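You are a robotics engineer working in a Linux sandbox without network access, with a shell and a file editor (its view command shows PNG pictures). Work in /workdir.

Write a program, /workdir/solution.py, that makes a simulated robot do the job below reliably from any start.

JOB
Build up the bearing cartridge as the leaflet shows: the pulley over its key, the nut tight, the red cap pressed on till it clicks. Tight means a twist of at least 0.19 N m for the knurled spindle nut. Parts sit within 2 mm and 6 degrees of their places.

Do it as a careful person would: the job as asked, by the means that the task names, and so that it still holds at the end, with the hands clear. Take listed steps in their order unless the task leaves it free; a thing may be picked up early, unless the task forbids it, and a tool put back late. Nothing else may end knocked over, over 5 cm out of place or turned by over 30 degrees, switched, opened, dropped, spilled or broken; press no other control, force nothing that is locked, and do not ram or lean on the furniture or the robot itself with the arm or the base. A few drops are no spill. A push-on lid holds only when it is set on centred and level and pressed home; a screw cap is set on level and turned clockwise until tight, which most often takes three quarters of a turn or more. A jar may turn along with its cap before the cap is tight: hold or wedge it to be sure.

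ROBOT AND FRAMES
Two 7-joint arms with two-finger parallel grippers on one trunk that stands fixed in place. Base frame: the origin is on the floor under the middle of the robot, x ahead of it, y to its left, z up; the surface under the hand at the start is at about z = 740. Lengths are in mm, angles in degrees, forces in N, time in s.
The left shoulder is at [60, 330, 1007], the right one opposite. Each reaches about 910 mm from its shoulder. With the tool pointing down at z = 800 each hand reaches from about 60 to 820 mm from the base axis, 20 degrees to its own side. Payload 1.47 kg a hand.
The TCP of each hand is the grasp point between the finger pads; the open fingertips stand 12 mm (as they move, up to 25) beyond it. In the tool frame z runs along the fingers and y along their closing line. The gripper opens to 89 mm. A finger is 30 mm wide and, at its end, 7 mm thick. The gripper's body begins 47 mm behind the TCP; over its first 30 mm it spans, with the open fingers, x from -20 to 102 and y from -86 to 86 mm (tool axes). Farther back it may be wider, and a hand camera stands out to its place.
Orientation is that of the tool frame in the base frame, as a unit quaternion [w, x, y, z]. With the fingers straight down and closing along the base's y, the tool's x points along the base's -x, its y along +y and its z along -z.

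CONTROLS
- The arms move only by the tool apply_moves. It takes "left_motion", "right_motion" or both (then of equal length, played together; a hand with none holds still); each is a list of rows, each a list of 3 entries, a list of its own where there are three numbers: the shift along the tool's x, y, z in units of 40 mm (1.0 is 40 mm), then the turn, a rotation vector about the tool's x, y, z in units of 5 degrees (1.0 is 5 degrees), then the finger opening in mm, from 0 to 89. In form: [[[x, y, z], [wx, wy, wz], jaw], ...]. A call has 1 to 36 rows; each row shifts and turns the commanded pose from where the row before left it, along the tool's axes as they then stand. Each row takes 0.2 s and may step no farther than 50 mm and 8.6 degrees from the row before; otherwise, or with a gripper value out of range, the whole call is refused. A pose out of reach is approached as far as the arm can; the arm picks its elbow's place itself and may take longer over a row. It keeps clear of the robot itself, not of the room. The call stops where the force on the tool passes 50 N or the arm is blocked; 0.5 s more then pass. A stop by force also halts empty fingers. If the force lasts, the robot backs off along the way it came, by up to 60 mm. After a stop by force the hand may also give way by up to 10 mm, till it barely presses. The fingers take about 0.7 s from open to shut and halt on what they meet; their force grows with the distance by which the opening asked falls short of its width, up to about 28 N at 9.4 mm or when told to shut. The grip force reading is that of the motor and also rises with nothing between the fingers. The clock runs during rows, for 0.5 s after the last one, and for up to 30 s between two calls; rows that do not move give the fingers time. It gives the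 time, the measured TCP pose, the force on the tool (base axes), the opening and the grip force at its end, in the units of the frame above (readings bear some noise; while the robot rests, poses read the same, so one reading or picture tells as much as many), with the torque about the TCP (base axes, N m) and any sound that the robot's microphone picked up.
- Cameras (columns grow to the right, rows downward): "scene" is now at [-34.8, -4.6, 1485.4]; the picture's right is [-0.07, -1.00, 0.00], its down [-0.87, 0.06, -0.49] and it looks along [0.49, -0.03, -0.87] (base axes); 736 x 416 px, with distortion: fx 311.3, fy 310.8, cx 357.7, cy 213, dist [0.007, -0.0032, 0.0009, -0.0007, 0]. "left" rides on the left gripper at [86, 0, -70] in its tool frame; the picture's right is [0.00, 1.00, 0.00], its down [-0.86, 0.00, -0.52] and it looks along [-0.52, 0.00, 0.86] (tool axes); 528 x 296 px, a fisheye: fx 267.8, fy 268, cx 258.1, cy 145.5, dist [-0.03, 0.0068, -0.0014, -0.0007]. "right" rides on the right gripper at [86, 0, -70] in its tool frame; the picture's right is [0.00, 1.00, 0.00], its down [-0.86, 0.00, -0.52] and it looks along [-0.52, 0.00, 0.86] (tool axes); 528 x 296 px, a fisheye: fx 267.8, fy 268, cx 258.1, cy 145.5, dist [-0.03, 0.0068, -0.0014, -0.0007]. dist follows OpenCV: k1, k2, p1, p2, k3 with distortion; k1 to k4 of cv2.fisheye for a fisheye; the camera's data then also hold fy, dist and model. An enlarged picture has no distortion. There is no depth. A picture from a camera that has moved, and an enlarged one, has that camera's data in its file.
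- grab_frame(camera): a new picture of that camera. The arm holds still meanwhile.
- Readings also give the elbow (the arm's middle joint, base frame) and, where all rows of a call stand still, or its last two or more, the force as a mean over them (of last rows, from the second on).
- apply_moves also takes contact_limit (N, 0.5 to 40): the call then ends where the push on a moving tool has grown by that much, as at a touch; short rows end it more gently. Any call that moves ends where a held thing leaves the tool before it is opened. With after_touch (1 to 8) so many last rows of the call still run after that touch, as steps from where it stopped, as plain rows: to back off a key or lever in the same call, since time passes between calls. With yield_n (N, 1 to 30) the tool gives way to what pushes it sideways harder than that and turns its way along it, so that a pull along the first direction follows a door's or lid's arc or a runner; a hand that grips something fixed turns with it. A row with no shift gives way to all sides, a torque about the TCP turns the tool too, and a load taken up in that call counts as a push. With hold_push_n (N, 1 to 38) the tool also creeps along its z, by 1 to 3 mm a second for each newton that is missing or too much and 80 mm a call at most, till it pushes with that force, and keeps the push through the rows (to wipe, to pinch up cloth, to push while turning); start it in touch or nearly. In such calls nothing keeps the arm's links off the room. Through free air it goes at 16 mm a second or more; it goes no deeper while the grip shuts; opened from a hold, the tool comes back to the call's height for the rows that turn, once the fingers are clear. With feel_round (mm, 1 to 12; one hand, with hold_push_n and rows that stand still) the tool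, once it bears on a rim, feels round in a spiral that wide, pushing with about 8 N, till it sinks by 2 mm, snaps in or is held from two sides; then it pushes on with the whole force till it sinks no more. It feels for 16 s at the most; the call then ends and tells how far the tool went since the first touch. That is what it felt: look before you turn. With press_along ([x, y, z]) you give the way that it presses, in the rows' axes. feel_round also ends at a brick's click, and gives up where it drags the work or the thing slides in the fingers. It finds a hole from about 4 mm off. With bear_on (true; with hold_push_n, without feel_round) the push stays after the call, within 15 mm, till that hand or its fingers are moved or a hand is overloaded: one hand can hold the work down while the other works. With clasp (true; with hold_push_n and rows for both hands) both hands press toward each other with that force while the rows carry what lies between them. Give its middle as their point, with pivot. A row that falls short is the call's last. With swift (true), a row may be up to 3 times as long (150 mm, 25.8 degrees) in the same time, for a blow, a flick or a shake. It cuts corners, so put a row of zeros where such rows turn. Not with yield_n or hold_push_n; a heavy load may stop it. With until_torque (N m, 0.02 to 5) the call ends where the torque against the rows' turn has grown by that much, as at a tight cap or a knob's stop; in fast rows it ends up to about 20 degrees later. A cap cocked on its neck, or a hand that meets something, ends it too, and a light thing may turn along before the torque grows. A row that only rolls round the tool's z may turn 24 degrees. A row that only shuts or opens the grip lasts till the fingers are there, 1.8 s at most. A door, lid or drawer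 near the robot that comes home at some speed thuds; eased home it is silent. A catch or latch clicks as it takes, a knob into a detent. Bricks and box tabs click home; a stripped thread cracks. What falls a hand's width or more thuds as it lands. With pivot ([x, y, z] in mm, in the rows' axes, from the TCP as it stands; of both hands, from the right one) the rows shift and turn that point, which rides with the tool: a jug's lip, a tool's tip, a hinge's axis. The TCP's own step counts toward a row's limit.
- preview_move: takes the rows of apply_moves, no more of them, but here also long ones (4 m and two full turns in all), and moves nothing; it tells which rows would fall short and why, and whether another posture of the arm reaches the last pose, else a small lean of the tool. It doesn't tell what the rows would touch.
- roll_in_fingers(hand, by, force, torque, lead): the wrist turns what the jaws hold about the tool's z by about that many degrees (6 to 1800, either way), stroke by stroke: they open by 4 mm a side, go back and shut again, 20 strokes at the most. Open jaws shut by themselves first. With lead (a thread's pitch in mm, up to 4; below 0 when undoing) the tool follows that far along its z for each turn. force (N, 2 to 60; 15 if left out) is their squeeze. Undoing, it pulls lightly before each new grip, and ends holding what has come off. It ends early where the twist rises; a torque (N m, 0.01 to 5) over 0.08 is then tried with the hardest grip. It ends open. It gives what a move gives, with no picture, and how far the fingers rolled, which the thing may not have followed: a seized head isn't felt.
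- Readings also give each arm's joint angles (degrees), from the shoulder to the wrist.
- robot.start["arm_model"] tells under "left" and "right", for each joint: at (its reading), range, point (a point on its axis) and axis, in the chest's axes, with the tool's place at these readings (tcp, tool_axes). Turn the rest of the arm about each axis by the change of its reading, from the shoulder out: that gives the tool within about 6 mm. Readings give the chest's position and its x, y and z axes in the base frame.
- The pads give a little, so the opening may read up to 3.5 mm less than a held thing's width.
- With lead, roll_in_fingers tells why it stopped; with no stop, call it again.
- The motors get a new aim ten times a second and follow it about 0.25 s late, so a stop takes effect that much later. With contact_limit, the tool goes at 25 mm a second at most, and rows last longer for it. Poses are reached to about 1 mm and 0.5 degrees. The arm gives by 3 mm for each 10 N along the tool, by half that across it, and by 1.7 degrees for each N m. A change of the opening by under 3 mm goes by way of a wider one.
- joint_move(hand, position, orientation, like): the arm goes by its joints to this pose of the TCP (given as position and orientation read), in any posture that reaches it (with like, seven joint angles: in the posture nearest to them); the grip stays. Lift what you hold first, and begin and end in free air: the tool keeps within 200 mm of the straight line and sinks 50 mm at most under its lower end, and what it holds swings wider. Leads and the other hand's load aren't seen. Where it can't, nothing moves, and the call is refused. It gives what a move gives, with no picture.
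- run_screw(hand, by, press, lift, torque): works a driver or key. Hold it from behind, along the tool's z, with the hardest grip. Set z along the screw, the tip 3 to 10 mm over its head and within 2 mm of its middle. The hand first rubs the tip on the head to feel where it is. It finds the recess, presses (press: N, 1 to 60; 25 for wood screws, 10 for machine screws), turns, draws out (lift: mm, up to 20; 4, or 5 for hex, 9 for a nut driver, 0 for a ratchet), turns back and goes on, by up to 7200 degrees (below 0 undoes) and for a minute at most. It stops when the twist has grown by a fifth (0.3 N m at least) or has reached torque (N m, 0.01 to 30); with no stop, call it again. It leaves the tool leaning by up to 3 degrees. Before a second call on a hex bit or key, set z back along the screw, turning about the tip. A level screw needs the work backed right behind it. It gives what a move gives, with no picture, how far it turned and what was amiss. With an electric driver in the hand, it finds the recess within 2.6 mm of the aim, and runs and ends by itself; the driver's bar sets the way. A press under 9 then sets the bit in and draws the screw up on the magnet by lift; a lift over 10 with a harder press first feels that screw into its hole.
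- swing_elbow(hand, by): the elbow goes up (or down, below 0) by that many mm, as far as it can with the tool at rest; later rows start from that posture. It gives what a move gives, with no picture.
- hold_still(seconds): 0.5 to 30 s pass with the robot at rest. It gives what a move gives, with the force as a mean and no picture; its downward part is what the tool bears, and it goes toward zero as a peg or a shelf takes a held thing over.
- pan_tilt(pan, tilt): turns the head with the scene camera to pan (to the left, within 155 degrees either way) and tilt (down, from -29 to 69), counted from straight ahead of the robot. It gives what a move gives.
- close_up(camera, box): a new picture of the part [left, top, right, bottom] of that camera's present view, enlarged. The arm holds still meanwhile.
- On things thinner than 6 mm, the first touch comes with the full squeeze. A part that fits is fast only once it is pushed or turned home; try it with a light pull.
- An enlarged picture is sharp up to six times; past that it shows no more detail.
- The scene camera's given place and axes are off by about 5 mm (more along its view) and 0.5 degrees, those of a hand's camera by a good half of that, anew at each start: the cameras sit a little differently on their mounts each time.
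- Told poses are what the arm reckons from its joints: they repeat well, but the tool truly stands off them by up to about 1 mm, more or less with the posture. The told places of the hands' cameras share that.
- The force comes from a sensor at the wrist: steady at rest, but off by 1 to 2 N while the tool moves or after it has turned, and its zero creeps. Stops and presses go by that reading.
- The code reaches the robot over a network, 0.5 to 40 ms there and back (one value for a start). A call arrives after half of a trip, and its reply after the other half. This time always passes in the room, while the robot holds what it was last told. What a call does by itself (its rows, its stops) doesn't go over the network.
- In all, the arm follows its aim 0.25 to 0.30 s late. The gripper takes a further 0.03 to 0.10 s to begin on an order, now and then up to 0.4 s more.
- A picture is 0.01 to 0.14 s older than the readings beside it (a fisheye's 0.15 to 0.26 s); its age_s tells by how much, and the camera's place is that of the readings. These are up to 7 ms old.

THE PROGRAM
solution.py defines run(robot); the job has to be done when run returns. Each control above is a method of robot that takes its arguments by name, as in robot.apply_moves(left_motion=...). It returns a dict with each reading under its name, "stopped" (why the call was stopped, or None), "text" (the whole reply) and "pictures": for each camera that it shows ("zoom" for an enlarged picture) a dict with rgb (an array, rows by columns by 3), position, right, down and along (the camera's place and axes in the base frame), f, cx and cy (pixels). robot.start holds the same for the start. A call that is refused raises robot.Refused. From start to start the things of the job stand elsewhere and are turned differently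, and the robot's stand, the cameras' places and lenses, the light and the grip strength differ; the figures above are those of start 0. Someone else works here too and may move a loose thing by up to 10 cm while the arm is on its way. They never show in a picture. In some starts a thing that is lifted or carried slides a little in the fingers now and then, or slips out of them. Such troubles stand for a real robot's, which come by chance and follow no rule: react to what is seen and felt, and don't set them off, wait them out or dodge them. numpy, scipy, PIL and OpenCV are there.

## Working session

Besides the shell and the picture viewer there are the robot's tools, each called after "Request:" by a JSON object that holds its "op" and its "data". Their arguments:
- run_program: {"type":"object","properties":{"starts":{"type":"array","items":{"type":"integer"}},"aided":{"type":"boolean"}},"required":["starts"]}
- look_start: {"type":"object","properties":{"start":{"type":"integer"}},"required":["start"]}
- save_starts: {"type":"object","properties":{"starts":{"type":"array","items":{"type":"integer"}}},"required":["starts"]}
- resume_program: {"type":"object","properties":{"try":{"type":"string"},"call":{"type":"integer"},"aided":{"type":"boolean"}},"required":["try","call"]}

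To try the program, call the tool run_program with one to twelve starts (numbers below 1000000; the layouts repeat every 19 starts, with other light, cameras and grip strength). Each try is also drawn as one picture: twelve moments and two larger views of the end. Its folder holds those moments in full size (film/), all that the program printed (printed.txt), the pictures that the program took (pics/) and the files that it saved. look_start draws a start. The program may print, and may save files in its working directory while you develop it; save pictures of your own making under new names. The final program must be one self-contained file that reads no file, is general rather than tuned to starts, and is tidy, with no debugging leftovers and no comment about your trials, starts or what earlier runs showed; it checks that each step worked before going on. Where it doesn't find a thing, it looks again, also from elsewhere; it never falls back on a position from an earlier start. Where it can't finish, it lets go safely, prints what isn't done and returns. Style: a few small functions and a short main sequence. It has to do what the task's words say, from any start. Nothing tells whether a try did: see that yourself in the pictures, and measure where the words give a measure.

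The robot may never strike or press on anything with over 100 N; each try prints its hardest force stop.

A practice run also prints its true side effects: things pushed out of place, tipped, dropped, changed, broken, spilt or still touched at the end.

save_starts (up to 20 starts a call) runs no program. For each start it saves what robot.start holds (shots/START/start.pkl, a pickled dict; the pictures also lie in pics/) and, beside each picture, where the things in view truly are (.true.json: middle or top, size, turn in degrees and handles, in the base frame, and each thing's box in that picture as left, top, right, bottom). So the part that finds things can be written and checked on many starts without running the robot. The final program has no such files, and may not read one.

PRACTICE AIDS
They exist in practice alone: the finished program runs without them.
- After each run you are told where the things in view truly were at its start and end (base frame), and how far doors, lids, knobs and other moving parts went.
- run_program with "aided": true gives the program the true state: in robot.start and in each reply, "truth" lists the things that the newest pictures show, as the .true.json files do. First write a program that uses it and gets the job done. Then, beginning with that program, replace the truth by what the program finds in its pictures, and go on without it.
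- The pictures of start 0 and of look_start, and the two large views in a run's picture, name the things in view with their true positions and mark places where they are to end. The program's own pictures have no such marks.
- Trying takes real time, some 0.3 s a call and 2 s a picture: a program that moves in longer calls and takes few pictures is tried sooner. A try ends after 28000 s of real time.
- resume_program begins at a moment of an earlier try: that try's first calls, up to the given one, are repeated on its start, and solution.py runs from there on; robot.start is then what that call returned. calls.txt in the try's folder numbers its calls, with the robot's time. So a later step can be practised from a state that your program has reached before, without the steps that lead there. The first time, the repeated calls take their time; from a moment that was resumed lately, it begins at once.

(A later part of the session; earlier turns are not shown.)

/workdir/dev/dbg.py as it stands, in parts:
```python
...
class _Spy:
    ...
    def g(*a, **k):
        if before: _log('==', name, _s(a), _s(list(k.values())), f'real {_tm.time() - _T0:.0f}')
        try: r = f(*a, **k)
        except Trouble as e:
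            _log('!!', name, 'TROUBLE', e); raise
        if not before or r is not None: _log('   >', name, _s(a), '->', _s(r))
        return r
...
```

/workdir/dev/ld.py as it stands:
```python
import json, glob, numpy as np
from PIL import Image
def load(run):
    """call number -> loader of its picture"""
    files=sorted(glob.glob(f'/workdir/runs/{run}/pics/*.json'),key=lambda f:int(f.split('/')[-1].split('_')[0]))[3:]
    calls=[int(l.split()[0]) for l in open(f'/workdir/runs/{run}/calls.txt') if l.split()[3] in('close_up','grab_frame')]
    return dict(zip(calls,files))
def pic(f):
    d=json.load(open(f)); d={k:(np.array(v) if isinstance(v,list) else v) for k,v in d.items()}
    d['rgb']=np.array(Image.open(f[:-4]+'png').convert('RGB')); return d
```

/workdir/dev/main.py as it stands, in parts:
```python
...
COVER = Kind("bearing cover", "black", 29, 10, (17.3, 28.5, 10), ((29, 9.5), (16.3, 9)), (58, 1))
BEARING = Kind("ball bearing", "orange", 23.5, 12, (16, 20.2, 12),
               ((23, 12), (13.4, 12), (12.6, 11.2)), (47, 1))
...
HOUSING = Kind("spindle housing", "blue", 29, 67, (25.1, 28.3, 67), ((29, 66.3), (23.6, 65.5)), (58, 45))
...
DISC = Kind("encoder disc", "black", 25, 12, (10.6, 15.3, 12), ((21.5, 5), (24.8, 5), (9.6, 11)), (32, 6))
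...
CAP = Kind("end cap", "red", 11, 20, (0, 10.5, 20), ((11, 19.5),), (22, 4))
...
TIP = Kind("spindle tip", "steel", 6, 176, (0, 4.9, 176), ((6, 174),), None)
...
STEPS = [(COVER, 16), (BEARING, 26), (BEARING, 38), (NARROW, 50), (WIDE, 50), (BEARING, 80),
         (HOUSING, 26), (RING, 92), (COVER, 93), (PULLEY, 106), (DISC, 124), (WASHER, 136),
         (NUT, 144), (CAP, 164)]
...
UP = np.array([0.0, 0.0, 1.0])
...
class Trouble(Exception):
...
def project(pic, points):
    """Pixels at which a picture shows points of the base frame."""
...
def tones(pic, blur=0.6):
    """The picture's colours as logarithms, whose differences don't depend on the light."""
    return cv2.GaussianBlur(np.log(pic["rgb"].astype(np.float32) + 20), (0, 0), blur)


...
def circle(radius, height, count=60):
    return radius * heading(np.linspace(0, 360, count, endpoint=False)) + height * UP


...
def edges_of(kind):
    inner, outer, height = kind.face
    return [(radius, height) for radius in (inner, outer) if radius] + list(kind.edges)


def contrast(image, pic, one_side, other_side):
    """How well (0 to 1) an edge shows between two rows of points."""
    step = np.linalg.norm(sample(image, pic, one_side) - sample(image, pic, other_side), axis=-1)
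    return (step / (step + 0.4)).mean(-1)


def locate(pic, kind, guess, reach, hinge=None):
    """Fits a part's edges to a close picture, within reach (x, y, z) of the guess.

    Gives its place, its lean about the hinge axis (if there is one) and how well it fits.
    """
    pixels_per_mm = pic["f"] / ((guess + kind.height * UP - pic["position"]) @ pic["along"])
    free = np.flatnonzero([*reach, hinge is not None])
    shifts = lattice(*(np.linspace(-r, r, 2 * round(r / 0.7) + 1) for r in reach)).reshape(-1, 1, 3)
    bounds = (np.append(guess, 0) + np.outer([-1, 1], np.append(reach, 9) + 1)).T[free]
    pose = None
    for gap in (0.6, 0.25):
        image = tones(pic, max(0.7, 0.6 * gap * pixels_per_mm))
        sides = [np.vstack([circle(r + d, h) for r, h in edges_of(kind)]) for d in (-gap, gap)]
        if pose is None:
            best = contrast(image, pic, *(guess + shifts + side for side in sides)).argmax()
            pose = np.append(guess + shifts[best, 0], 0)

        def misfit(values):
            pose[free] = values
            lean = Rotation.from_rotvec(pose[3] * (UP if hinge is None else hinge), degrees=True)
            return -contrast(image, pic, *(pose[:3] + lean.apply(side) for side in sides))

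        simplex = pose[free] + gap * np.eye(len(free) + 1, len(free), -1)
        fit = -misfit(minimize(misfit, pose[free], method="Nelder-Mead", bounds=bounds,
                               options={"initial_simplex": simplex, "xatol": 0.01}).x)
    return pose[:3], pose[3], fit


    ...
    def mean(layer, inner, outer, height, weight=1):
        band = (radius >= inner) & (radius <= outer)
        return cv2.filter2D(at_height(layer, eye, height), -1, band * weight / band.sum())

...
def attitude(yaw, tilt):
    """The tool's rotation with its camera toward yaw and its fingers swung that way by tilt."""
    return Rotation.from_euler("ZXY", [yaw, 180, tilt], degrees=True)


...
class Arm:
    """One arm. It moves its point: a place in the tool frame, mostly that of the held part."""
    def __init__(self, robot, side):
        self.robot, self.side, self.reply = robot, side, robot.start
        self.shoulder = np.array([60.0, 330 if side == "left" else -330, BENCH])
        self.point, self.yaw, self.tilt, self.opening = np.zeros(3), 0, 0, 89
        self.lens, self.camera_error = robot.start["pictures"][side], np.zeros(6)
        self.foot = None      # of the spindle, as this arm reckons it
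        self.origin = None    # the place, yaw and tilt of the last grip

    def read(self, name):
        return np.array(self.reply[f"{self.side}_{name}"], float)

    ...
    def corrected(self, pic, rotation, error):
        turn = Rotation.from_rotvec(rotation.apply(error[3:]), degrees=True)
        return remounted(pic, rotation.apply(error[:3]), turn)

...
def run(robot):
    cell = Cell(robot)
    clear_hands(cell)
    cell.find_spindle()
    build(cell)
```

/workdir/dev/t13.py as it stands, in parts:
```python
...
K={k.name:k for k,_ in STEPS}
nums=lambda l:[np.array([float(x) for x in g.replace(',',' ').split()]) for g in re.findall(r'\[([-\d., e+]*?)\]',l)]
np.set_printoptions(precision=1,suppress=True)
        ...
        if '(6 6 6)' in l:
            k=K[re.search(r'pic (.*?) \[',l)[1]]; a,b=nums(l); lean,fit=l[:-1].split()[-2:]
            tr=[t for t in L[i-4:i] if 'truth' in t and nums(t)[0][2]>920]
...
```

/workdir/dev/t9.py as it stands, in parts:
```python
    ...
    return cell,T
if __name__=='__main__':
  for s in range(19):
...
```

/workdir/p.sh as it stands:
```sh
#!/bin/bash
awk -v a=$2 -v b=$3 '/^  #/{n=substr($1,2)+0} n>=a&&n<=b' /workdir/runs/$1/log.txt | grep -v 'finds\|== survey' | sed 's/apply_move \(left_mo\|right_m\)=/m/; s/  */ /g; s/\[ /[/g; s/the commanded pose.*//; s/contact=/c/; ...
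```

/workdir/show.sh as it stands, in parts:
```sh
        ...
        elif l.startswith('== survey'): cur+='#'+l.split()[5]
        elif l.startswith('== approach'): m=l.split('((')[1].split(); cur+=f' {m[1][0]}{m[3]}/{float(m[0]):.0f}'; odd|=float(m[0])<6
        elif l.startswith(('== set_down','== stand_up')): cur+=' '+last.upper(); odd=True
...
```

```bash
cd /workdir && ./p.sh 012_start13 296 325 130 | grep -B6 -A16 '== slide';  ./p.sh 012_start8 112 140 130 | grep -B8 -A16 '== slide'; grep -n 'truth spindle hous' runs/012_start13/log.txt | head -5;  grep -n 'truth ball' runs/012_start8/log.txt | head -12
```

```text
 > locate (pic spindle housing [498. -123.4 931.6] (6 6 6)) -> ([498.3 -122.6 931. ] 0.03 0.59)
 > locate (pic spindle tip [491.3 -29. 740.3] (4 4 0)) -> ([490.9 -29. 740.3] 0.00 0.39)
 #305 m4 p[492.3 -41.1 1001.2] F[-0.1 0. -1.4] w57.6 
 #306 m1 p[491.4 -38.8 988.1] F[-0.4 0.4 -1.7] w57.6 
 #307 m1 p[491.2 -39.9 988.8] F[-0.1 0.4 -1.8] w57.6 
 > line_up ( (23.87 right 42.49 63 94.90 63) spindle housing) -> [490.9 -29. 740.3]
== slide_on (right spindle housing [490.9 -29. 766.3]) () real 536
 #308 m7 c8 p[491.8 -40.6 969.1] F[-0.3 -0.2 -1.2] w57.6 
 #309 m7 c8 p[491.7 -39.7 948.7] F[0. 0. -1.6] w57.6 
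 #310 m7 c8 p[491. -39.7 929. ] F[-0.2 0.1 -1.2] w57.6 
 #311 m7 c8 p[491.6 -40.3 908.8] F[-0.3 0.3 -1.4] w57.6 
 #312 m7 c8 p[491.5 -39.5 888.7] F[0.2 -1.9 -1.2] w57.6 
 #313 m7 c8 p[491.3 -39.8 867.9] F[0.3 -0.6 -1.4] w57.6 
 #314 m7 c8 p[491.3 -40. 848.4] F[-0.2 -0.4 -1.5] w57.6 
 #315 m5 c8 p[491.5 -40.1 837.3] F[-0.1 0.4 0.2] w57.6 STOP touch
 #316 m1 p[491.1 -40. 838.7] F[1.5 -1.4 -2.6] w57.6 
 #317 m2 c8 p[491.6 -40. 837.3] F[-0.4 -3.1 3.9] w57.6 
 #318 m1 p[491.3 -40. 837.4] F[2.6 -0.5 -1.3] w57.6 
 #319 m2 c8 p[491.4 -40.2 837.2] F[0.1 -0.7 0.1] w57.6 STOP touch
 #320 m1 p[491.3 -39.9 838.3] F[0.3 -2.7 -2.6] w57.6 
 #321 m2 c8 p[491.5 -39.9 837.4] F[-0.7 -2.6 -1.1] w57.6 STOP touch
 #322 m1 p[491.3 -39.9 840.4] F[1.5 -2.3 -2.8] w57.6 
 #323 m3 c8 p[491.6 -39.9 837.2] F[0.1 -2.8 -0.9] w57.6 STOP touch
 #118 m3 p[380.1 -9.8 956. ] F[-0.3 -0.2 -0.6] w46.4 
 #119 m1 p[380.5 -9.4 956.1] F[-0.2 0. -0.5] w46.4 
 truth ball bearing [392.0, -4.0, 936.0] 4.0 0
 > locate (pic ball bearing [390.9 -4.2 931.2] (6 6 6)) -> ([390.9 -3.5 930.5] 0.37 0.57)
 > locate (pic spindle tip [439.7 20.6 740.3] (4 4 0)) -> ([439.9 20.4 740.3] 0.00 0.39)
 #122 m2 p[429.2 14.6 958. ] F[-0.1 -0.4 -0.3] w46.4 
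 #123 m1 p[429.5 14.2 945.8] F[0.2 -0.6 -0.5] w46.4 
 > line_up ( (24.05 left 11.98 63 26.84 63) ball bearing) -> [439.9 20.4 740.3]
== slide_on (left ball bearing [439.9 20.4 766.3]) () real 189
 #124 m7 c8 p[429.7 14.4 925.4] F[-0.3 0. -1. ] w46.4 
 #125 m7 c8 p[428.9 13.7 905.7] F[0. 0.2 -1.2] w46.4 
 #126 m7 c8 p[429.8 14.7 885.4] F[-0.4 -0.4 -1.1] w46.4 
 #127 m7 c8 p[429.4 14.6 865.6] F[0.9 -1.4 -0.7] w46.4 
 #128 m7 c8 p[429.3 14.3 845.7] F[-0.1 -0.1 -0.9] w46.4 
 #129 m7 c8 p[429.7 14.1 825.6] F[0. -0.2 -0.9] w46.4 
 #130 m7 c8 p[429.4 14.2 805.6] F[0.2 0. -0.5] w46.4 
 #131 m6 c8 p[429.4 14.4 796.3] F[0.2 0.1 0. ] w46.4 STOP touch
 #132 m1 p[429.6 14.8 798.8] F[2.6 -2.4 -2.1] w46.4 
 #133 m3 c8 p[429.4 14.6 796.7] F[0. -0.7 0.2] w46.4 STOP touch
 #134 m1 p[429.6 14.7 798.7] F[1.7 -1.6 -1.7] w46.4 
 #135 m3 c8 p[429.4 14.3 796.6] F[1.1 0.6 1. ] w46.4 STOP touch
 #136 m1 p[429.4 14.5 798.9] F[0.9 0. -0.6] w46.4 
 #137 m3 c8 p[429.5 14.7 796.4] F[-0.4 0. 0.2] w46.4 STOP touch
 #138 m1 p[429.8 14.4 798.8] F[2.3 -1.6 -1.8] w46.4 
 #139 m3 c8 p[429.2 14.7 796.4] F[2.6 -0.5 -0.4] w46.4 STOP touch
14:      truth spindle housing [650.0, -330.0, 773.0] 38.0 0
407:      truth spindle housing [498.0, -124.0, 965.0] 91.0 0
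462:      truth spindle housing [490.0, -30.0, 799.0] 89.0 0
625:      truth spindle housing [491.0, -31.0, 799.0] 91.0 0
779:      truth spindle housing [490.0, -31.0, 799.0] 87.0 0
9:      truth ball bearing [344.0, -57.0, 746.0] -11.0 0
10:      truth ball bearing [366.0, 285.0, 746.0] -23.0 0
13:      truth ball bearing [300.0, 64.0, 746.0] 7.0 0
153:      truth ball bearing [343.0, -57.0, 746.0] -11.0 0
181:      truth ball bearing [392.0, -4.0, 936.0] 4.0 0
233:      truth ball bearing [441.0, 20.0, 772.0] 4.0 0
261:      truth ball bearing [452.0, -34.0, 937.0] 3.0 0
283:      truth ball bearing [441.0, 20.0, 784.0] 3.0 0
590:      truth ball bearing [440.0, 20.0, 772.0] 4.0 0
591:      truth ball bearing [440.0, 20.0, 784.0] 3.0 0
```

```bash
cd /workdir && for r in 012_start0 012_start15 012_start8 011_start8 011_start16 010_start16; do echo "== $r"; grep -n 'held thing left' runs/$r/log.txt | cut -d: -f1 | while read n; do sed -n "$((n-3)),$((n+22))p" runs/$r/log.txt | grep 'held thing\|truth\|thud' | sed 's/apply_move //; s/  */ /g; s/q\[.*\]//' | cut -c1-130 | head -4; echo; done; done
```

```text
== 012_start0
 #62 left_mo=7 t=92 p[ 290.4 -156.3 955.2] F[-0.2 0.3 -0.6] w46.0 g0.1 | heard: thud
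 #63 left_mo=8 t=93 p[ 290.4 -156.4 955. ] F[ 0.4 -0.1 -1. ] w46.0 g0.1 STOP the held thing left the tool
!! line_up TROUBLE the left arm stopped: stopped in row 1 (left hand): the held thing left the tool; the commanded pose is now the
!! mount TROUBLE the left arm stopped: stopped in row 1 (left hand): the held thing left the tool; the commanded pose is now the m

 #62 left_mo=7 t=92 p[ 290.4 -156.3 955.2] F[-0.2 0.3 -0.6] w46.0 g0.1 | heard: thud
 #63 left_mo=8 t=93 p[ 290.4 -156.4 955. ] F[ 0.4 -0.1 -1. ] w46.0 g0.1 STOP the held thing left the tool
!! line_up TROUBLE the left arm stopped: stopped in row 1 (left hand): the held thing left the tool; the commanded pose is now the
!! mount TROUBLE the left arm stopped: stopped in row 1 (left hand): the held thing left the tool; the commanded pose is now the m

 #62 left_mo=7 t=92 p[ 290.4 -156.3 955.2] F[-0.2 0.3 -0.6] w46.0 g0.1 | heard: thud
 #63 left_mo=8 t=93 p[ 290.4 -156.4 955. ] F[ 0.4 -0.1 -1. ] w46.0 g0.1 STOP the held thing left the tool
!! line_up TROUBLE the left arm stopped: stopped in row 1 (left hand): the held thing left the tool; the commanded pose is now the
!! mount TROUBLE the left arm stopped: stopped in row 1 (left hand): the held thing left the tool; the commanded pose is now the m

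 #202 left_mo=7 t=284 p[ 461. -147.1 961.2] F[-0.1 0. 0.3] w20.0 g0.0 STOP the held thing left the tool
!! line_up TROUBLE the left arm stopped: stopped in row 7 (left hand): the held thing left the tool; the commanded pose is now the
!! mount TROUBLE the left arm stopped: stopped in row 7 (left hand): the held thing left the tool; the commanded pose is now the m
 truth narrow spacer [491.0, -146.0, 755.0] -119.0 0

 #202 left_mo=7 t=284 p[ 461. -147.1 961.2] F[-0.1 0. 0.3] w20.0 g0.0 STOP the held thing left the tool
!! line_up TROUBLE the left arm stopped: stopped in row 7 (left hand): the held thing left the tool; the commanded pose is now the
!! mount TROUBLE the left arm stopped: stopped in row 7 (left hand): the held thing left the tool; the commanded pose is now the m
 truth narrow spacer [491.0, -146.0, 755.0] -119.0 0

 #202 left_mo=7 t=284 p[ 461. -147.1 961.2] F[-0.1 0. 0.3] w20.0 g0.0 STOP the held thing left the tool
!! line_up TROUBLE the left arm stopped: stopped in row 7 (left hand): the held thing left the tool; the commanded pose is now the
!! mount TROUBLE the left arm stopped: stopped in row 7 (left hand): the held thing left the tool; the commanded pose is now the m
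 truth narrow spacer [491.0, -146.0, 755.0] -119.0 0

 #310 left_mo=7 t=427 p[484.4 276.6 957. ] F[0.4 0. 0.1] w34.8 g0.1 STOP the held thing left the tool
!! line_up TROUBLE the left arm stopped: stopped in row 7 (left hand): the held thing left the tool; the commanded pose is now the
!! mount TROUBLE the left arm stopped: stopped in row 7 (left hand): the held thing left the tool; the commanded pose is now the m
 truth ball bearing [490.0, 266.0, 746.0] -171.0 0

 #310 left_mo=7 t=427 p[484.4 276.6 957. ] F[0.4 0. 0.1] w34.8 g0.1 STOP the held thing left the tool
!! line_up TROUBLE the left arm stopped: stopped in row 7 (left hand): the held thing left the tool; the commanded pose is now the
!! mount TROUBLE the left arm stopped: stopped in row 7 (left hand): the held thing left the tool; the commanded pose is now the m
 truth ball bearing [490.0, 266.0, 746.0] -171.0 0

 #310 left_mo=7 t=427 p[484.4 276.6 957. ] F[0.4 0. 0.1] w34.8 g0.1 STOP the held thing left the tool
!! line_up TROUBLE the left arm stopped: stopped in row 7 (left hand): the held thing left the tool; the commanded pose is now the
!! mount TROUBLE the left arm stopped: stopped in row 7 (left hand): the held thing left the tool; the commanded pose is now the m
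 truth ball bearing [490.0, 266.0, 746.0] -171.0 0

 #484 right_m=7 t=655 p[294. 330.6 962.7] F[ 0.1 -0.4 -0.1] w40.0 g0.0 | heard: thud
 #485 right_m=2 t=656 p[293.5 330.8 962.4] F[ 0.3 0. -0.1] w40.0 g0.0 STOP the held thing left the tool
!! set_down TROUBLE the right arm stopped: stopped in row 1 (right hand): the held thing left the tool; the commanded pose is now 
!! mount TROUBLE the right arm stopped: stopped in row 1 (right hand): the held thing left the tool; the commanded pose is now the

 #484 right_m=7 t=655 p[294. 330.6 962.7] F[ 0.1 -0.4 -0.1] w40.0 g0.0 | heard: thud
 #485 right_m=2 t=656 p[293.5 330.8 962.4] F[ 0.3 0. -0.1] w40.0 g0.0 STOP the held thing left the tool
!! set_down TROUBLE the right arm stopped: stopped in row 1 (right hand): the held thing left the tool; the commanded pose is now 
!! mount TROUBLE the right arm stopped: stopped in row 1 (right hand): the held thing left the tool; the commanded pose is now the

 #484 right_m=7 t=655 p[294. 330.6 962.7] F[ 0.1 -0.4 -0.1] w40.0 g0.0 | heard: thud
 #485 right_m=2 t=656 p[293.5 330.8 962.4] F[ 0.3 0. -0.1] w40.0 g0.0 STOP the held thing left the tool
!! set_down TROUBLE the right arm stopped: stopped in row 1 (right hand): the held thing left the tool; the commanded pose is now 
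!! mount TROUBLE the right arm stopped: stopped in row 1 (right hand): the held thing left the tool; the commanded pose is now the

== 012_start15
 #261 left_mo=5 t=377 p[692.2 224.4 968.6] F[0.2 0.1 0.1] w34.5 g0.0 | heard: thud
 #262 left_mo=8 t=378 p[687.7 216.5 967.4] F[-0.1 -0.8 0. ] w34.5 g0.0 STOP the held thing left the tool
!! line_up TROUBLE the left arm stopped: stopped in row 3 (left hand): the held thing left the tool; the commanded pose is now the
!! mount TROUBLE the left arm stopped: stopped in row 3 (left hand): the held thing left the tool; the commanded pose is now the m

 #261 left_mo=5 t=377 p[692.2 224.4 968.6] F[0.2 0.1 0.1] w34.5 g0.0 | heard: thud
 #262 left_mo=8 t=378 p[687.7 216.5 967.4] F[-0.1 -0.8 0. ] w34.5 g0.0 STOP the held thing left the tool
!! line_up TROUBLE the left arm stopped: stopped in row 3 (left hand): the held thing left the tool; the commanded pose is now the
!! mount TROUBLE the left arm stopped: stopped in row 3 (left hand): the held thing left the tool; the commanded pose is now the m

 #261 left_mo=5 t=377 p[692.2 224.4 968.6] F[0.2 0.1 0.1] w34.5 g0.0 | heard: thud
 #262 left_mo=8 t=378 p[687.7 216.5 967.4] F[-0.1 -0.8 0. ] w34.5 g0.0 STOP the held thing left the tool
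!! line_up TROUBLE the left arm stopped: stopped in row 3 (left hand): the held thing left the tool; the commanded pose is now the
!! mount TROUBLE the left arm stopped: stopped in row 3 (left hand): the held thing left the tool; the commanded pose is now the m

 #672 right_m=6 t=896 p[544.2 -57.4 961. ] F[ 0.1 -0.1 0. ] w26.0 g0.2 STOP the held thing left the tool | heard: thud
!! line_up TROUBLE the right arm stopped: stopped in row 6 (right hand): the held thing left the tool; the commanded pose is now t
!! mount TROUBLE the right arm stopped: stopped in row 6 (right hand): the held thing left the tool; the commanded pose is now the
 #673 left_mo=1 t=897 p[ 399.6 329.6 1220. ] F[0.2 0.2 0.2] w64.4 g0.1 STOP the held thing left the tool

 #672 right_m=6 t=896 p[544.2 -57.4 961. ] F[ 0.1 -0.1 0. ] w26.0 g0.2 STOP the held thing left the tool | heard: thud
!! line_up TROUBLE the right arm stopped: stopped in row 6 (right hand): the held thing left the tool; the commanded pose is now t
!! mount TROUBLE the right arm stopped: stopped in row 6 (right hand): the held thing left the tool; the commanded pose is now the
 #673 left_mo=1 t=897 p[ 399.6 329.6 1220. ] F[0.2 0.2 0.2] w64.4 g0.1 STOP the held thing left the tool

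 #672 right_m=6 t=896 p[544.2 -57.4 961. ] F[ 0.1 -0.1 0. ] w26.0 g0.2 STOP the held thing left the tool | heard: thud
!! line_up TROUBLE the right arm stopped: stopped in row 6 (right hand): the held thing left the tool; the commanded pose is now t
!! mount TROUBLE the right arm stopped: stopped in row 6 (right hand): the held thing left the tool; the commanded pose is now the
 #673 left_mo=1 t=897 p[ 399.6 329.6 1220. ] F[0.2 0.2 0.2] w64.4 g0.1 STOP the held thing left the tool

 #672 right_m=6 t=896 p[544.2 -57.4 961. ] F[ 0.1 -0.1 0. ] w26.0 g0.2 STOP the held thing left the tool | heard: thud
!! line_up TROUBLE the right arm stopped: stopped in row 6 (right hand): the held thing left the tool; the commanded pose is now t
!! mount TROUBLE the right arm stopped: stopped in row 6 (right hand): the held thing left the tool; the commanded pose is now the
 #673 left_mo=1 t=897 p[ 399.6 329.6 1220. ] F[0.2 0.2 0.2] w64.4 g0.1 STOP the held thing left the tool

== 012_start8
 #69 left_mo=7 contact=8 t=103 p[433. 15.2 930.5] F[ 0.2 0. -0.3] w46.0 g0.0 STOP the held thing left the tool | heard: thud
 truth bearing cover [441.0, 20.0, 761.0] 165.0 0

 #93 left_mo=7 t=134 p[331.2 -59. 957. ] F[0. 0.1 0. ] w34.9 g0.0 STOP the held thing left the tool
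!! line_up TROUBLE the left arm stopped: stopped in row 7 (left hand): the held thing left the tool; the commanded pose is now the
!! mount TROUBLE the left arm stopped: stopped in row 7 (left hand): the held thing left the tool; the commanded pose is now the m
 truth ball bearing [343.0, -57.0, 746.0] -11.0 0

 #93 left_mo=7 t=134 p[331.2 -59. 957. ] F[0. 0.1 0. ] w34.9 g0.0 STOP the held thing left the tool
!! line_up TROUBLE the left arm stopped: stopped in row 7 (left hand): the held thing left the tool; the commanded pose is now the
!! mount TROUBLE the left arm stopped: stopped in row 7 (left hand): the held thing left the tool; the commanded pose is now the m
 truth ball bearing [343.0, -57.0, 746.0] -11.0 0

 #93 left_mo=7 t=134 p[331.2 -59. 957. ] F[0. 0.1 0. ] w34.9 g0.0 STOP the held thing left the tool
!! line_up TROUBLE the left arm stopped: stopped in row 7 (left hand): the held thing left the tool; the commanded pose is now the
!! mount TROUBLE the left arm stopped: stopped in row 7 (left hand): the held thing left the tool; the commanded pose is now the m
 truth ball bearing [343.0, -57.0, 746.0] -11.0 0

 #401 left_mo=7 t=567 p[ 366. -375.3 999.4] F[-0.2 -0.2 -0.3] w46.0 g0.2 | heard: thud
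 #402 left_mo=17 t=568 p[ 366. -375.3 998.8] F[ 0.2 -0.1 -0.4] w46.0 g0.0  STOP the held thing left the tool
!! line_up TROUBLE the left arm stopped: stopped in row 1 (left hand): the held thing left the tool; the commanded pose is now the
!! mount TROUBLE the left arm stopped: stopped in row 1 (left hand): the held thing left the tool; the commanded pose is now the m

 #401 left_mo=7 t=567 p[ 366. -375.3 999.4] F[-0.2 -0.2 -0.3] w46.0 g0.2 | heard: thud
 #402 left_mo=17 t=568 p[ 366. -375.3 998.8] F[ 0.2 -0.1 -0.4] w46.0 g0.0  STOP the held thing left the tool
!! line_up TROUBLE the left arm stopped: stopped in row 1 (left hand): the held thing left the tool; the commanded pose is now the
!! mount TROUBLE the left arm stopped: stopped in row 1 (left hand): the held thing left the tool; the commanded pose is now the m

 #401 left_mo=7 t=567 p[ 366. -375.3 999.4] F[-0.2 -0.2 -0.3] w46.0 g0.2 | heard: thud
 #402 left_mo=17 t=568 p[ 366. -375.3 998.8] F[ 0.2 -0.1 -0.4] w46.0 g0.0  STOP the held thing left the tool
!! line_up TROUBLE the left arm stopped: stopped in row 1 (left hand): the held thing left the tool; the commanded pose is now the
!! mount TROUBLE the left arm stopped: stopped in row 1 (left hand): the held thing left the tool; the commanded pose is now the m

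== 011_start8
 #234 left_mo=7 t=354 p[ 263.5 -233.7 968.4] F[ 0.3 -0.2 0.5] w19.9 g0.0 STOP the held thing left the tool
!! mount TROUBLE the left arm stopped: stopped in row 7 (left hand): the held thing left the tool; the commanded pose is now the m
 truth narrow spacer [206.0, -241.0, 756.0] 94.0 90

 #234 left_mo=7 t=354 p[ 263.5 -233.7 968.4] F[ 0.3 -0.2 0.5] w19.9 g0.0 STOP the held thing left the tool
!! mount TROUBLE the left arm stopped: stopped in row 7 (left hand): the held thing left the tool; the commanded pose is now the m
 truth narrow spacer [206.0, -241.0, 756.0] 94.0 90

== 011_start16
== 010_start16
```

```bash
cd /workdir && grep 'truth toothed' runs/012_start0/log.txt; grep 'truth bearing cover' runs/012_start0/log.txt | head -4; grep 'truth.*nut' runs/012_start15/log.txt; grep 'truth wide' runs/012_start15/log.txt; grep 'truth spindle hous' runs/012_start8/log.txt; python3 - <<'E'
import json,glob
d=json.load(open(glob.glob('/workdir/shots/0/pics/*scene*.true.json')[0]))
for t in (d if isinstance(d,list) else d['things']): print({k:v for k,v in t.items() if k not in('box',)})
E
```

```text
      truth toothed pulley [295.0, 330.0, 749.0] -171.0 0
      truth toothed pulley [294.0, 331.0, 749.0] -167.0 0
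      truth bearing cover [468.0, 177.0, 745.0] -77.0 0
      truth bearing cover [300.0, -160.0, 745.0] -38.0 0
      truth bearing cover [297.0, -151.0, 745.0] -38.0 0
      truth bearing cover [388.0, -7.0, 935.0] 2.0 1
      truth knurled spindle nut [408.0, -122.0, 749.0] 28.0 0
      truth knurled spindle nut [491.0, -89.0, 749.0] -1.0 0
      truth wide spacer [828.0, 216.0, 755.0] 164.0 0
      truth wide spacer [698.0, 217.0, 755.0] 171.0 0
      truth wide spacer [526.0, -38.0, 946.0] 147.0 1
      truth wide spacer [526.0, -38.0, 947.0] 147.0 1
      truth wide spacer [590.0, -30.0, 805.0] 147.0 0
      truth spindle housing [363.0, -385.0, 773.0] -99.0 0
      truth spindle housing [327.0, -372.0, 773.0] -104.0 0
      truth spindle housing [465.0, 111.0, 965.0] -97.0 0
      truth spindle housing [441.0, 20.0, 799.0] -97.0 0
      truth spindle housing [441.0, 19.0, 799.0] -118.0 0
{'name': 'bearing cover', 'centre': [468.0, 177.0, 745.0], 'size': [58.0, 58.0, 10.0], 'yaw': -77.0, 'tilt': 0, 'foot_top_z': [740.0, 750.0]}
{'name': 'ball bearing', 'centre': [489.0, 266.0, 746.0], 'size': [47.0, 47.0, 12.0], 'yaw': -169.0, 'tilt': 0, 'foot_top_z': [740.0, 752.0]}
{'name': 'ball bearing', 'centre': [478.0, 405.0, 746.0], 'size': [47.0, 47.0, 12.0], 'yaw': -68.0, 'tilt': 0, 'foot_top_z': [740.0, 752.0]}
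{'name': 'narrow spacer', 'centre': [472.0, -142.0, 755.0], 'size': [32.0, 32.0, 30.0], 'yaw': -120.0, 'tilt': 0, 'foot_top_z': [740.0, 770.0]}
{'name': 'wide spacer', 'centre': [532.0, -100.0, 755.0], 'size': [46.0, 46.0, 30.0], 'yaw': 90.0, 'tilt': 0, 'foot_top_z': [740.0, 770.0]}
{'name': 'ball bearing', 'centre': [381.0, 188.0, 746.0], 'size': [47.0, 47.0, 12.0], 'yaw': -173.0, 'tilt': 0, 'foot_top_z': [740.0, 752.0]}
{'name': 'spindle housing', 'centre': [394.0, -303.0, 773.0], 'size': [58.0, 58.0, 67.0], 'yaw': 91.0, 'tilt': 0, 'foot_top_z': [740.0, 807.0]}
{'name': 'brass distance ring', 'centre': [441.0, -78.0, 747.0], 'size': [32.0, 32.0, 14.0], 'yaw': -86.0, 'tilt': 0, 'foot_top_z': [740.0, 754.0]}
{'name': 'bearing cover', 'centre': [300.0, -160.0, 745.0], 'size': [58.0, 58.0, 10.0], 'yaw': -38.0, 'tilt': 0, 'foot_top_z': [740.0, 750.0]}
{'name': 'toothed pulley', 'centre': [295.0, 330.0, 749.0], 'size': [52.0, 52.0, 18.0], 'yaw': -171.0, 'tilt': 0, 'foot_top_z': [740.0, 758.0]}
{'name': 'encoder disc', 'centre': [323.0, 6.0, 746.0], 'size': [50.0, 50.0, 12.0], 'yaw': 121.0, 'tilt': 0, 'foot_top_z': [740.0, 752.0]}
{'name': 'thrust washer', 'centre': [233.0, 56.0, 744.0], 'size': [34.0, 34.0, 8.0], 'yaw': 122.0, 'tilt': 0, 'foot_top_z': [740.0, 748.0]}
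{'name': 'knurled spindle nut', 'centre': [554.0, -202.0, 749.0], 'size': [38.0, 38.0, 17.0], 'yaw': 162.0, 'tilt': 0, 'foot_top_z': [740.0, 757.0]}
{'name': 'end cap', 'centre': [532.0, 166.0, 750.0], 'size': [22.0, 22.0, 20.0], 'yaw': 168.0, 'tilt': 0, 'foot_top_z': [740.0, 760.0]}
{'name': 'upright spindle', 'centre': [441.0, 20.0, 828.0], 'size': [96.0, 96.0, 176.0], 'yaw': -90.0, 'tilt': 0, 'foot_top_z': [740.0, 916.0]}
{'name': 'blue plug gauge', 'centre': [363.0, -467.0, 778.0], 'size': [28.0, 28.0, 76.0], 'yaw': -84.0, 'tilt': 0, 'foot_top_z': [740.0, 816.0]}
```

View /workdir/runs/012_start1/film.png

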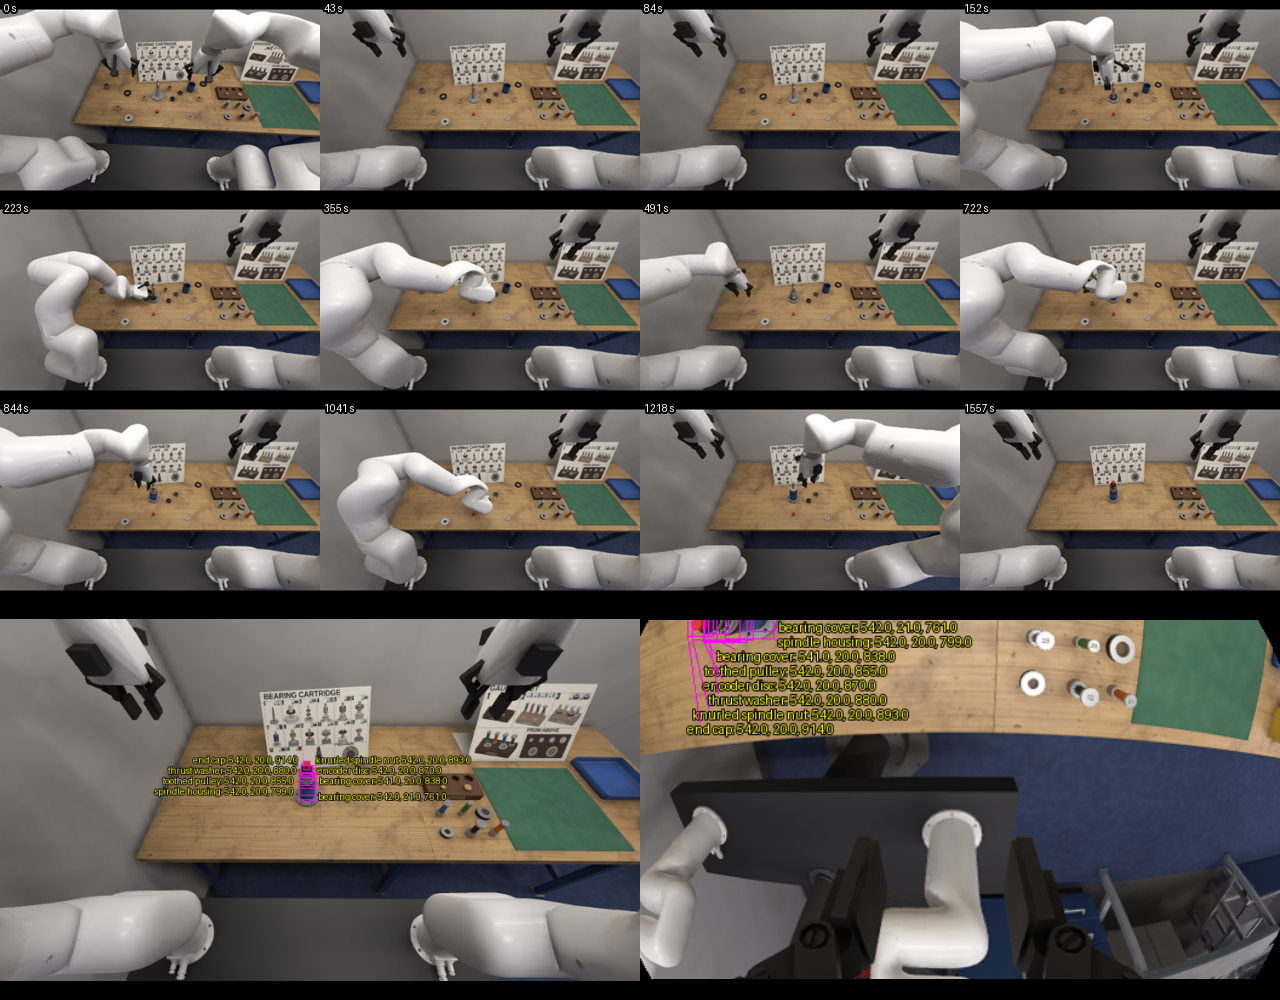

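```bash
cd /workdir/dev && cat > t14.py <<'E'
import re,glob,pickle,numpy as np
from multiprocessing import Pool
from main import *
import ld
cv2.setNumThreads(1)
K={k.name:k for k,_ in STEPS}
nums=lambda l:[np.array([float(x) for x in g.replace(',',' ').split()]) for g in re.findall(r'\[([-\d., e+]*?)\]',l)]
np.set_printoptions(precision=1,suppress=True)
M=np.array([[0, 1, 0], [-0.856, 0, -0.517], [-0.517, 0, 0.856]])
def hand_pic(f,err):
    p=ld.pic(f); R=Rotation.from_matrix(np.array([p['right'],p['down'],p['along']]).T@M)
    return Arm.corrected(None,p,R,err),R
def one(run):
    out=[]
    L=open(f'../runs/{run}/log.txt').read().splitlines(); F=ld.load(run)
    arms={a['side']:a for a in pickle.load(open(f'../runs/{run}/state.pkl','rb'))[1]}
    for i,l in enumerate(L):
        if l.startswith('  #'): n=int(l.split()[0][1:]); 
        if l.startswith('== grasp'): bench=nums(l)[0]
        if l.startswith('== line_up'):
            m=l.split('( (')[1].split(); side=m[1]; R0=attitude(float(m[2]),float(m[3])); p0=nums(L[i-1])[0]
        if '(6 6 6)' in l:
            k=K[re.search(r'pic (.*?) \[',l)[1]]; a,b=nums(l); lean,fit=map(float,l[:-1].split()[-2:])
            p1=nums([t for t in L[:i] if t.startswith('  #')][-1])[0]
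            pic,R=hand_pic(F[n+1],arms[side]['camera_error'])
            pt=R0.inv().apply(bench-p0)*[1,0,1]; a=p1+R.apply(pt)
            c,_,f2=locate(pic,k,a,(3,3,0))
            yv=R.apply([0,1,0]); xv=np.cross(UP,yv)
            out.append((run[9:],k.name,(c-a)@xv,(c-a)@yv,f2,fit,b[2]-a[2],lean,side))
    return out
if __name__=='__main__':
    res=sum(Pool(4).map(one,[r[8:] for r in sorted(glob.glob('../runs/012_*'))]),[])
    pickle.dump(res,open('/tmp/t14.pkl','wb'))
    for k in K:
        print(k,' '.join(f"{r[0]}{r[8][0]}:{r[2]:.1f},{r[3]:.1f}"+(f"(+{r[5]-r[4]:.2f} dz{r[6]:.1f})" if r[5]-r[4]>0.03 else '') for r in res if r[1]==k))
E
nproc; OMP_NUM_THREADS=1 python3 t14.py
```

```text
2
bearing cover 0l:0.3,-0.4(+0.04 dz-1.1) 0r:0.3,-0.3 1l:-0.2,0.3(+0.06 dz-1.6) 1r:0.1,-0.2 13r:0.2,-0.3 13r:0.5,-0.2 15l:-0.9,-0.6(+0.24 dz-3.9) 15l:-0.0,-0.0 2r:0.4,-0.0(+0.06 dz-1.2) 2l:-0.1,-0.1(+0.06 dz-1.3) 5r:0.1,-0.2 5r:-0.4,0.0(+0.03 dz-1.1) 6l:-0.7,-0.7(+0.08 dz-1.9) 8l:-1.1,-0.8(+0.31 dz-5.1) 8l:0.3,-1.0(+0.05 dz-0.6)
ball bearing 0l:0.3,-0.2 0r:-0.1,-0.1 0l:0.1,-0.4 1l:0.1,0.5 1r:-0.5,-0.2 1l:0.3,0.1 13r:0.2,0.3 13r:-0.2,-0.4 13l:0.0,0.6 15l:-0.4,-0.1 15r:-0.0,0.1 15l:-0.2,0.0 2l:0.3,0.7 2l:0.1,0.0 2r:0.2,0.1 5r:0.2,0.0 5r:0.0,0.3 5l:0.6,0.3 6l:-3.8,0.1(+0.22 dz-4.0) 6r:0.1,0.6 8l:0.3,-0.6 8r:0.3,-0.3
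narrow spacer 0l:0.1,-0.3 1l:-0.1,0.3 13l:0.1,0.4 15r:-0.5,0.1 2r:-0.1,-0.3 5r:-0.4,-0.2 6l:-0.5,-0.8 8l:-0.8,0.8
wide spacer 0r:0.4,-0.2 1l:-0.0,0.1(+0.04 dz-1.1) 13l:0.2,-0.5(+0.04 dz-1.5) 15l:-0.5,-0.7(+0.07 dz-1.3) 2l:0.5,0.7 5l:-0.1,-0.5 6l:-0.6,-0.2 8r:-0.1,0.2(+0.05 dz-1.8)
spindle housing 0l:-0.6,-0.8 1r:0.1,0.3 13r:0.1,0.2 15r:0.1,0.1 2l:-0.2,0.4 5r:0.0,-0.2 8l:0.1,1.0
brass ring 0r:-0.1,-0.5 1l:0.5,0.5 13l:0.1,0.0 15r:-0.3,0.1 2l:0.2,0.1 5l:0.2,0.1 8r:0.2,0.2
toothed pulley 1l:1.1,0.4 13l:0.0,-0.5 15l:0.1,-0.8 2l:0.0,0.6 5l:-0.7,-0.6(+0.03 dz0.6) 8r:4.8,1.1(+0.22 dz-6.8)
encoder disc 1r:0.1,0.1 13r:0.3,-0.4 15r:0.1,0.2 2l:-0.2,1.2 5l:0.5,-0.5 8r:0.2,-0.1
thrust washer 1r:-0.1,-0.1 13r:2.1,-0.2(+0.06 dz-2.3) 15r:0.2,-0.3 8l:-0.6,0.0
spindle nut 1r:-0.2,0.2 13l:0.4,-0.4 2l:0.2,0.7 5r:0.0,-0.2 8r:-0.3,0.1
end cap 1l:0.7,0.4(+0.04 dz-2.5) 13r:0.1,-0.1(+0.04 dz-3.2) 13l:0.8,-0.7 2l:1.5,0.7(+0.05 dz-2.7) 5l:0.9,-0.3 8r:0.6,-0.2(+0.05 dz-3.2)
```

```bash
cd /workdir/dev && cat > t15.py <<'E'
from t14 import *
import sys
from PIL import Image
tiles=[]
for run,name in (('012_start2','end cap'),('012_start5','end cap'),('012_start13','end cap'),('012_start1','thrust washer')):
    L=open(f'../runs/{run}/log.txt').read().splitlines(); F=ld.load(run)
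    arms={a['side']:a for a in pickle.load(open(f'../runs/{run}/state.pkl','rb'))[1]}; c=0
    for i,l in enumerate(L):
        if l.startswith('  #'): n=int(l.split()[0][1:])
        if l.startswith('== approach'): side=l.split()[3]
        if ('(6 6 6)' in l or '(5 5 0)' in l) and name in l and c<2:
            c+=1; k=K[name]; a,b=nums(l); pic,R=hand_pic(F[n+1],arms[side]['camera_error'])
            p,_,f=locate(pic,k,a,(3,3,0)); im=pic['rgb'].copy()
            for r,h in edges_of(k):
                for u,v in project(pic,p+circle(r,h,40)): cv2.circle(im,(int(round(u)),int(round(v))),0,(0,255,0),-1)
            u,v=project(pic,p+k.height*UP).astype(int); s=int(np.ptp(project(pic,p+circle(k.radius+3,k.height))[:,0])/2)
            print(run,name,im.shape,s,f)
            tiles.append(cv2.resize(im[max(v-s,0):v+s,max(u-s,0):u+s],(380,380),interpolation=cv2.INTER_CUBIC))
Image.fromarray(np.vstack([np.hstack(tiles[0::2]),np.hstack(tiles[1::2])])).save('/tmp/a.png')
E
python3 t15.py
```

```text
012_start2 end cap (528, 528, 3) 205 0.44422647
012_start2 end cap (528, 528, 3) 182 0.43793827
012_start5 end cap (528, 528, 3) 204 0.4246017
012_start5 end cap (528, 528, 3) 179 0.46056888
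012_start13 end cap (528, 528, 3) 208 0.41887754
012_start13 end cap (528, 528, 3) 182 0.46957713
012_start1 thrust washer (528, 528, 3) 215 0.49652317
012_start1 thrust washer (528, 528, 3) 198 0.50966257
```

View /tmp/a.png

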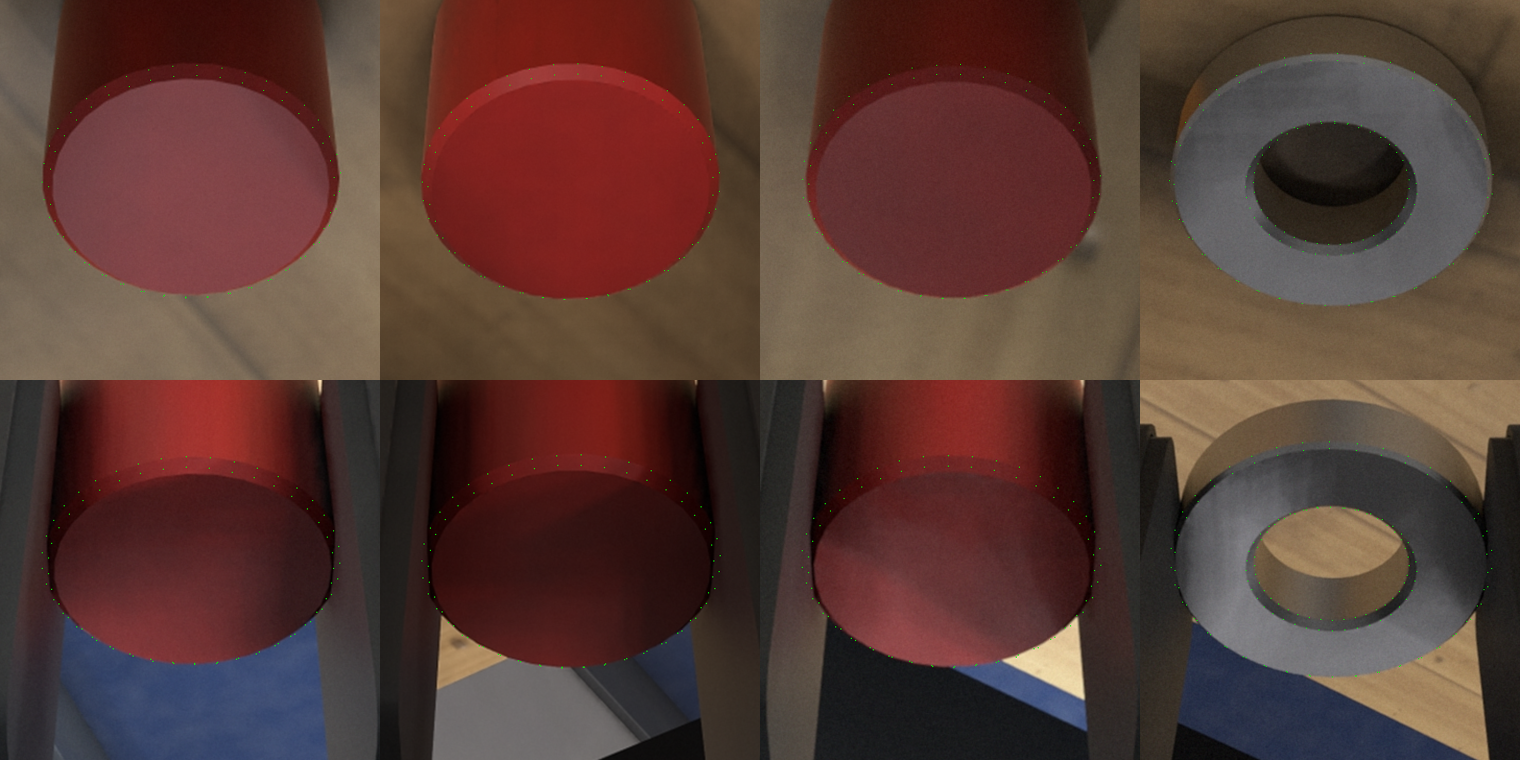

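```bash
cd /workdir/dev && cat > t16.py <<'E'
from t14 import *
from collections import defaultdict
D=defaultdict(list)
for run in [r[8:] for r in sorted(glob.glob('../runs/012_*'))]:
    L=open(f'../runs/{run}/log.txt').read().splitlines(); F=ld.load(run)
    arms={a['side']:a for a in pickle.load(open(f'../runs/{run}/state.pkl','rb'))[1]}
    for i,l in enumerate(L):
        if l.startswith('  #'): n=int(l.split()[0][1:])
        if l.startswith('== approach'): side=l.split()[3]
        if '(5 5 0)' in l or '(4 4 0)' in l:
            name=re.search(r'pic (.*?) \[',l)[1]; a,b=nums(l)
            if float(l[:-1].split()[-1])>0.25: D[name].append((F[n+1] if '(5 5' in l else F[n+2],arms[side]['camera_error'],b))
K['spindle tip']=TIP
K['end cap']=CAP._replace(face=(0,10.2,20),edges=((11,19.2),))
np.set_printoptions(precision=2)
for name,items in D.items():
    k=K[name]; items=items[::max(1,len(items)//12)]
    P=[hand_pic(f,e)[0] for f,e,_ in items]; I=[tones(p,1.0) for p in P]; X=[locate(p,k,b,(1.5,1.5,0))[0] for p,(_,_,b) in zip(P,items)]
    E=[np.array(e,float) for e in edges_of(k)]
    sc=lambda im,p,x,r,h:contrast(im,p,x+circle(r-.15,h,120),x+circle(r+.15,h,120))
    for it in range(4):
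        S=[]
        for j,e in enumerate(E):
            c=[(np.mean([sc(im,p,x,e[0]+dr,e[1]+dh) for im,p,x in zip(I,P,X)]),e[0]+dr,e[1]+dh) for dr in np.arange(-.4,.41,.05) for dh in (np.arange(-.4,.41,.1) if e[1]!=k.height else [0])]
            b=max(c); E[j]=np.array(b[1:]); S.append(b[0])
        for j,(im,p) in enumerate(zip(I,P)):
            r=minimize(lambda v:-np.mean([sc(im,p,X[j]+[*v,0],*e) for e in E]),[0,0],method='Nelder-Mead',options={'initial_simplex':.2*np.eye(3,2,-1),'xatol':.01}); X[j]=X[j]+[*r.x,0]
    print(name,len(P),edges_of(k),'->',*E,np.array(S))
E
OMP_NUM_THREADS=1 python3 t16.py
```

```text
bearing cover 16 [(17.3, 10), (28.5, 10), (29, 9.5), (16.3, 9)] -> [17.25 10.  ] [28.75 10.  ] [28.8  9.7] [16.3  9.1] [0.58 0.59 0.6  0.54]
spindle tip 14 [(4.9, 176), (6, 174)] -> [  4.8 176. ] [  6.  174.6] [0.44 0.43]
ball bearing 17 [(16, 12), (20.2, 12), (23, 12), (13.4, 12), (12.6, 11.2)] -> [16. 12.] [20.45 12.  ] [22.65 12.  ] [13.6 12. ] [12.6 10.9] [0.67 0.68 0.63 0.66 0.4 ]
narrow spacer 9 [(13.4, 30), (15.5, 30), (16, 29.5), (12.6, 29.2)] -> [13.4 30. ] [15.45 30.  ] [15.45 30.1 ] [12.6 29.2] [0.72 0.7  0.7  0.48]
wide spacer 9 [(17.5, 30), (22.5, 30), (23, 29.5), (16.3, 28.8)] -> [17.45 30.  ] [22.45 30.  ] [22.45 30.  ] [16.25 28.8 ] [0.59 0.53 0.53 0.44]
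spindle housing 8 [(25.1, 67), (28.3, 67), (29, 66.3), (23.6, 65.5)] -> [25.05 67.  ] [28.8 67. ] [28.85 66.8 ] [23.6 65.5] [0.59 0.54 0.55 0.48]
brass ring 8 [(13.4, 14), (15.5, 14), (16, 13.5), (12.6, 13.2)] -> [13.4 14. ] [15.45 14.  ] [15.45 14.  ] [12.65 13.1 ] [0.65 0.59 0.59 0.42]
toothed pulley 13 [(10.6, 18), (27, 18), (9.6, 17)] -> [10.6 18. ] [27. 18.] [ 9.6 16.9] [0.43 0.43 0.57]
encoder disc 6 [(10.6, 12), (15.3, 12), (21.5, 5), (24.8, 5), (9.6, 11)] -> [10.45 12.  ] [14.45 12.  ] [20.9  5.2] [24.9  3.6] [ 9.65 11.3 ] [0.38 0.34 0.1  0.5  0.39]
thrust washer 5 [(9, 8), (16.5, 8), (17, 7.5), (8.2, 7.2)] -> [9. 8.] [16.45  8.  ] [16.9  7.4] [8.3 7. ] [0.58 0.49 0.49 0.56]
spindle nut 6 [(9, 17), (18.4, 17), (8.2, 16.2)] -> [ 9. 17.] [18.25 17.  ] [ 8.2 16.2] [0.45 0.47 0.5 ]
end cap 6 [(10.2, 20), (11, 19.2)] -> [10.2 20. ] [11.  19.1] [0.46 0.54]
```

```bash
cd /workdir/dev && cat > t17.py <<'E'
exec(open('t16.py').read().split("K['end cap']")[0])
from PIL import Image
K['encoder disc']=DISC._replace(face=(10.5,14.5,12),edges=((24.9,4),(9.6,11.2)))
K['bearing cover']=COVER._replace(face=(17.3,28.8,10),edges=((16.3,9),))
K['spindle housing']=HOUSING._replace(face=(25.1,28.8,67),edges=((23.6,65.5),))
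K['ball bearing']=BEARING._replace(face=(16,20.4,12),edges=((22.7,12),(13.6,12),(12.6,11),(23.5,11.2)))
T=[]
for name,j in (('encoder disc',0),('encoder disc',3),('bearing cover',2),('spindle housing',1),('ball bearing',3),('spindle nut',0)):
    k=K[name]; f,e,b=D[name][j]; pic=hand_pic(f,e)[0]; p,_,fit=locate(pic,k,b,(2,2,0)); print(name,fit,p-b)
    im=(255*(pic['rgb']/255.)**.6).astype(np.uint8).copy()
    for r,h in edges_of(k):
        for u,v in project(pic,p+circle(r,h,30)): cv2.circle(im,(int(round(u)),int(round(v))),1,(0,255,0),-1)
    T.append(cv2.resize(im,(500,500)))
Image.fromarray(np.vstack([np.hstack(T[:3]),np.hstack(T[3:])])).save('/tmp/a.png')
E
python3 t17.py
```

```text
encoder disc 0.44433925 [0.1 0.1 0. ]
encoder disc 0.44200003 [ 0.1 -0.1  0. ]
bearing cover 0.65110594 [-0.1  0.   0. ]
spindle housing 0.6131045 [-0.1 -0.1  0. ]
ball bearing 0.6318026 [-0. -0.  0.]
spindle nut 0.54471725 [ 0. -0.  0.]
```

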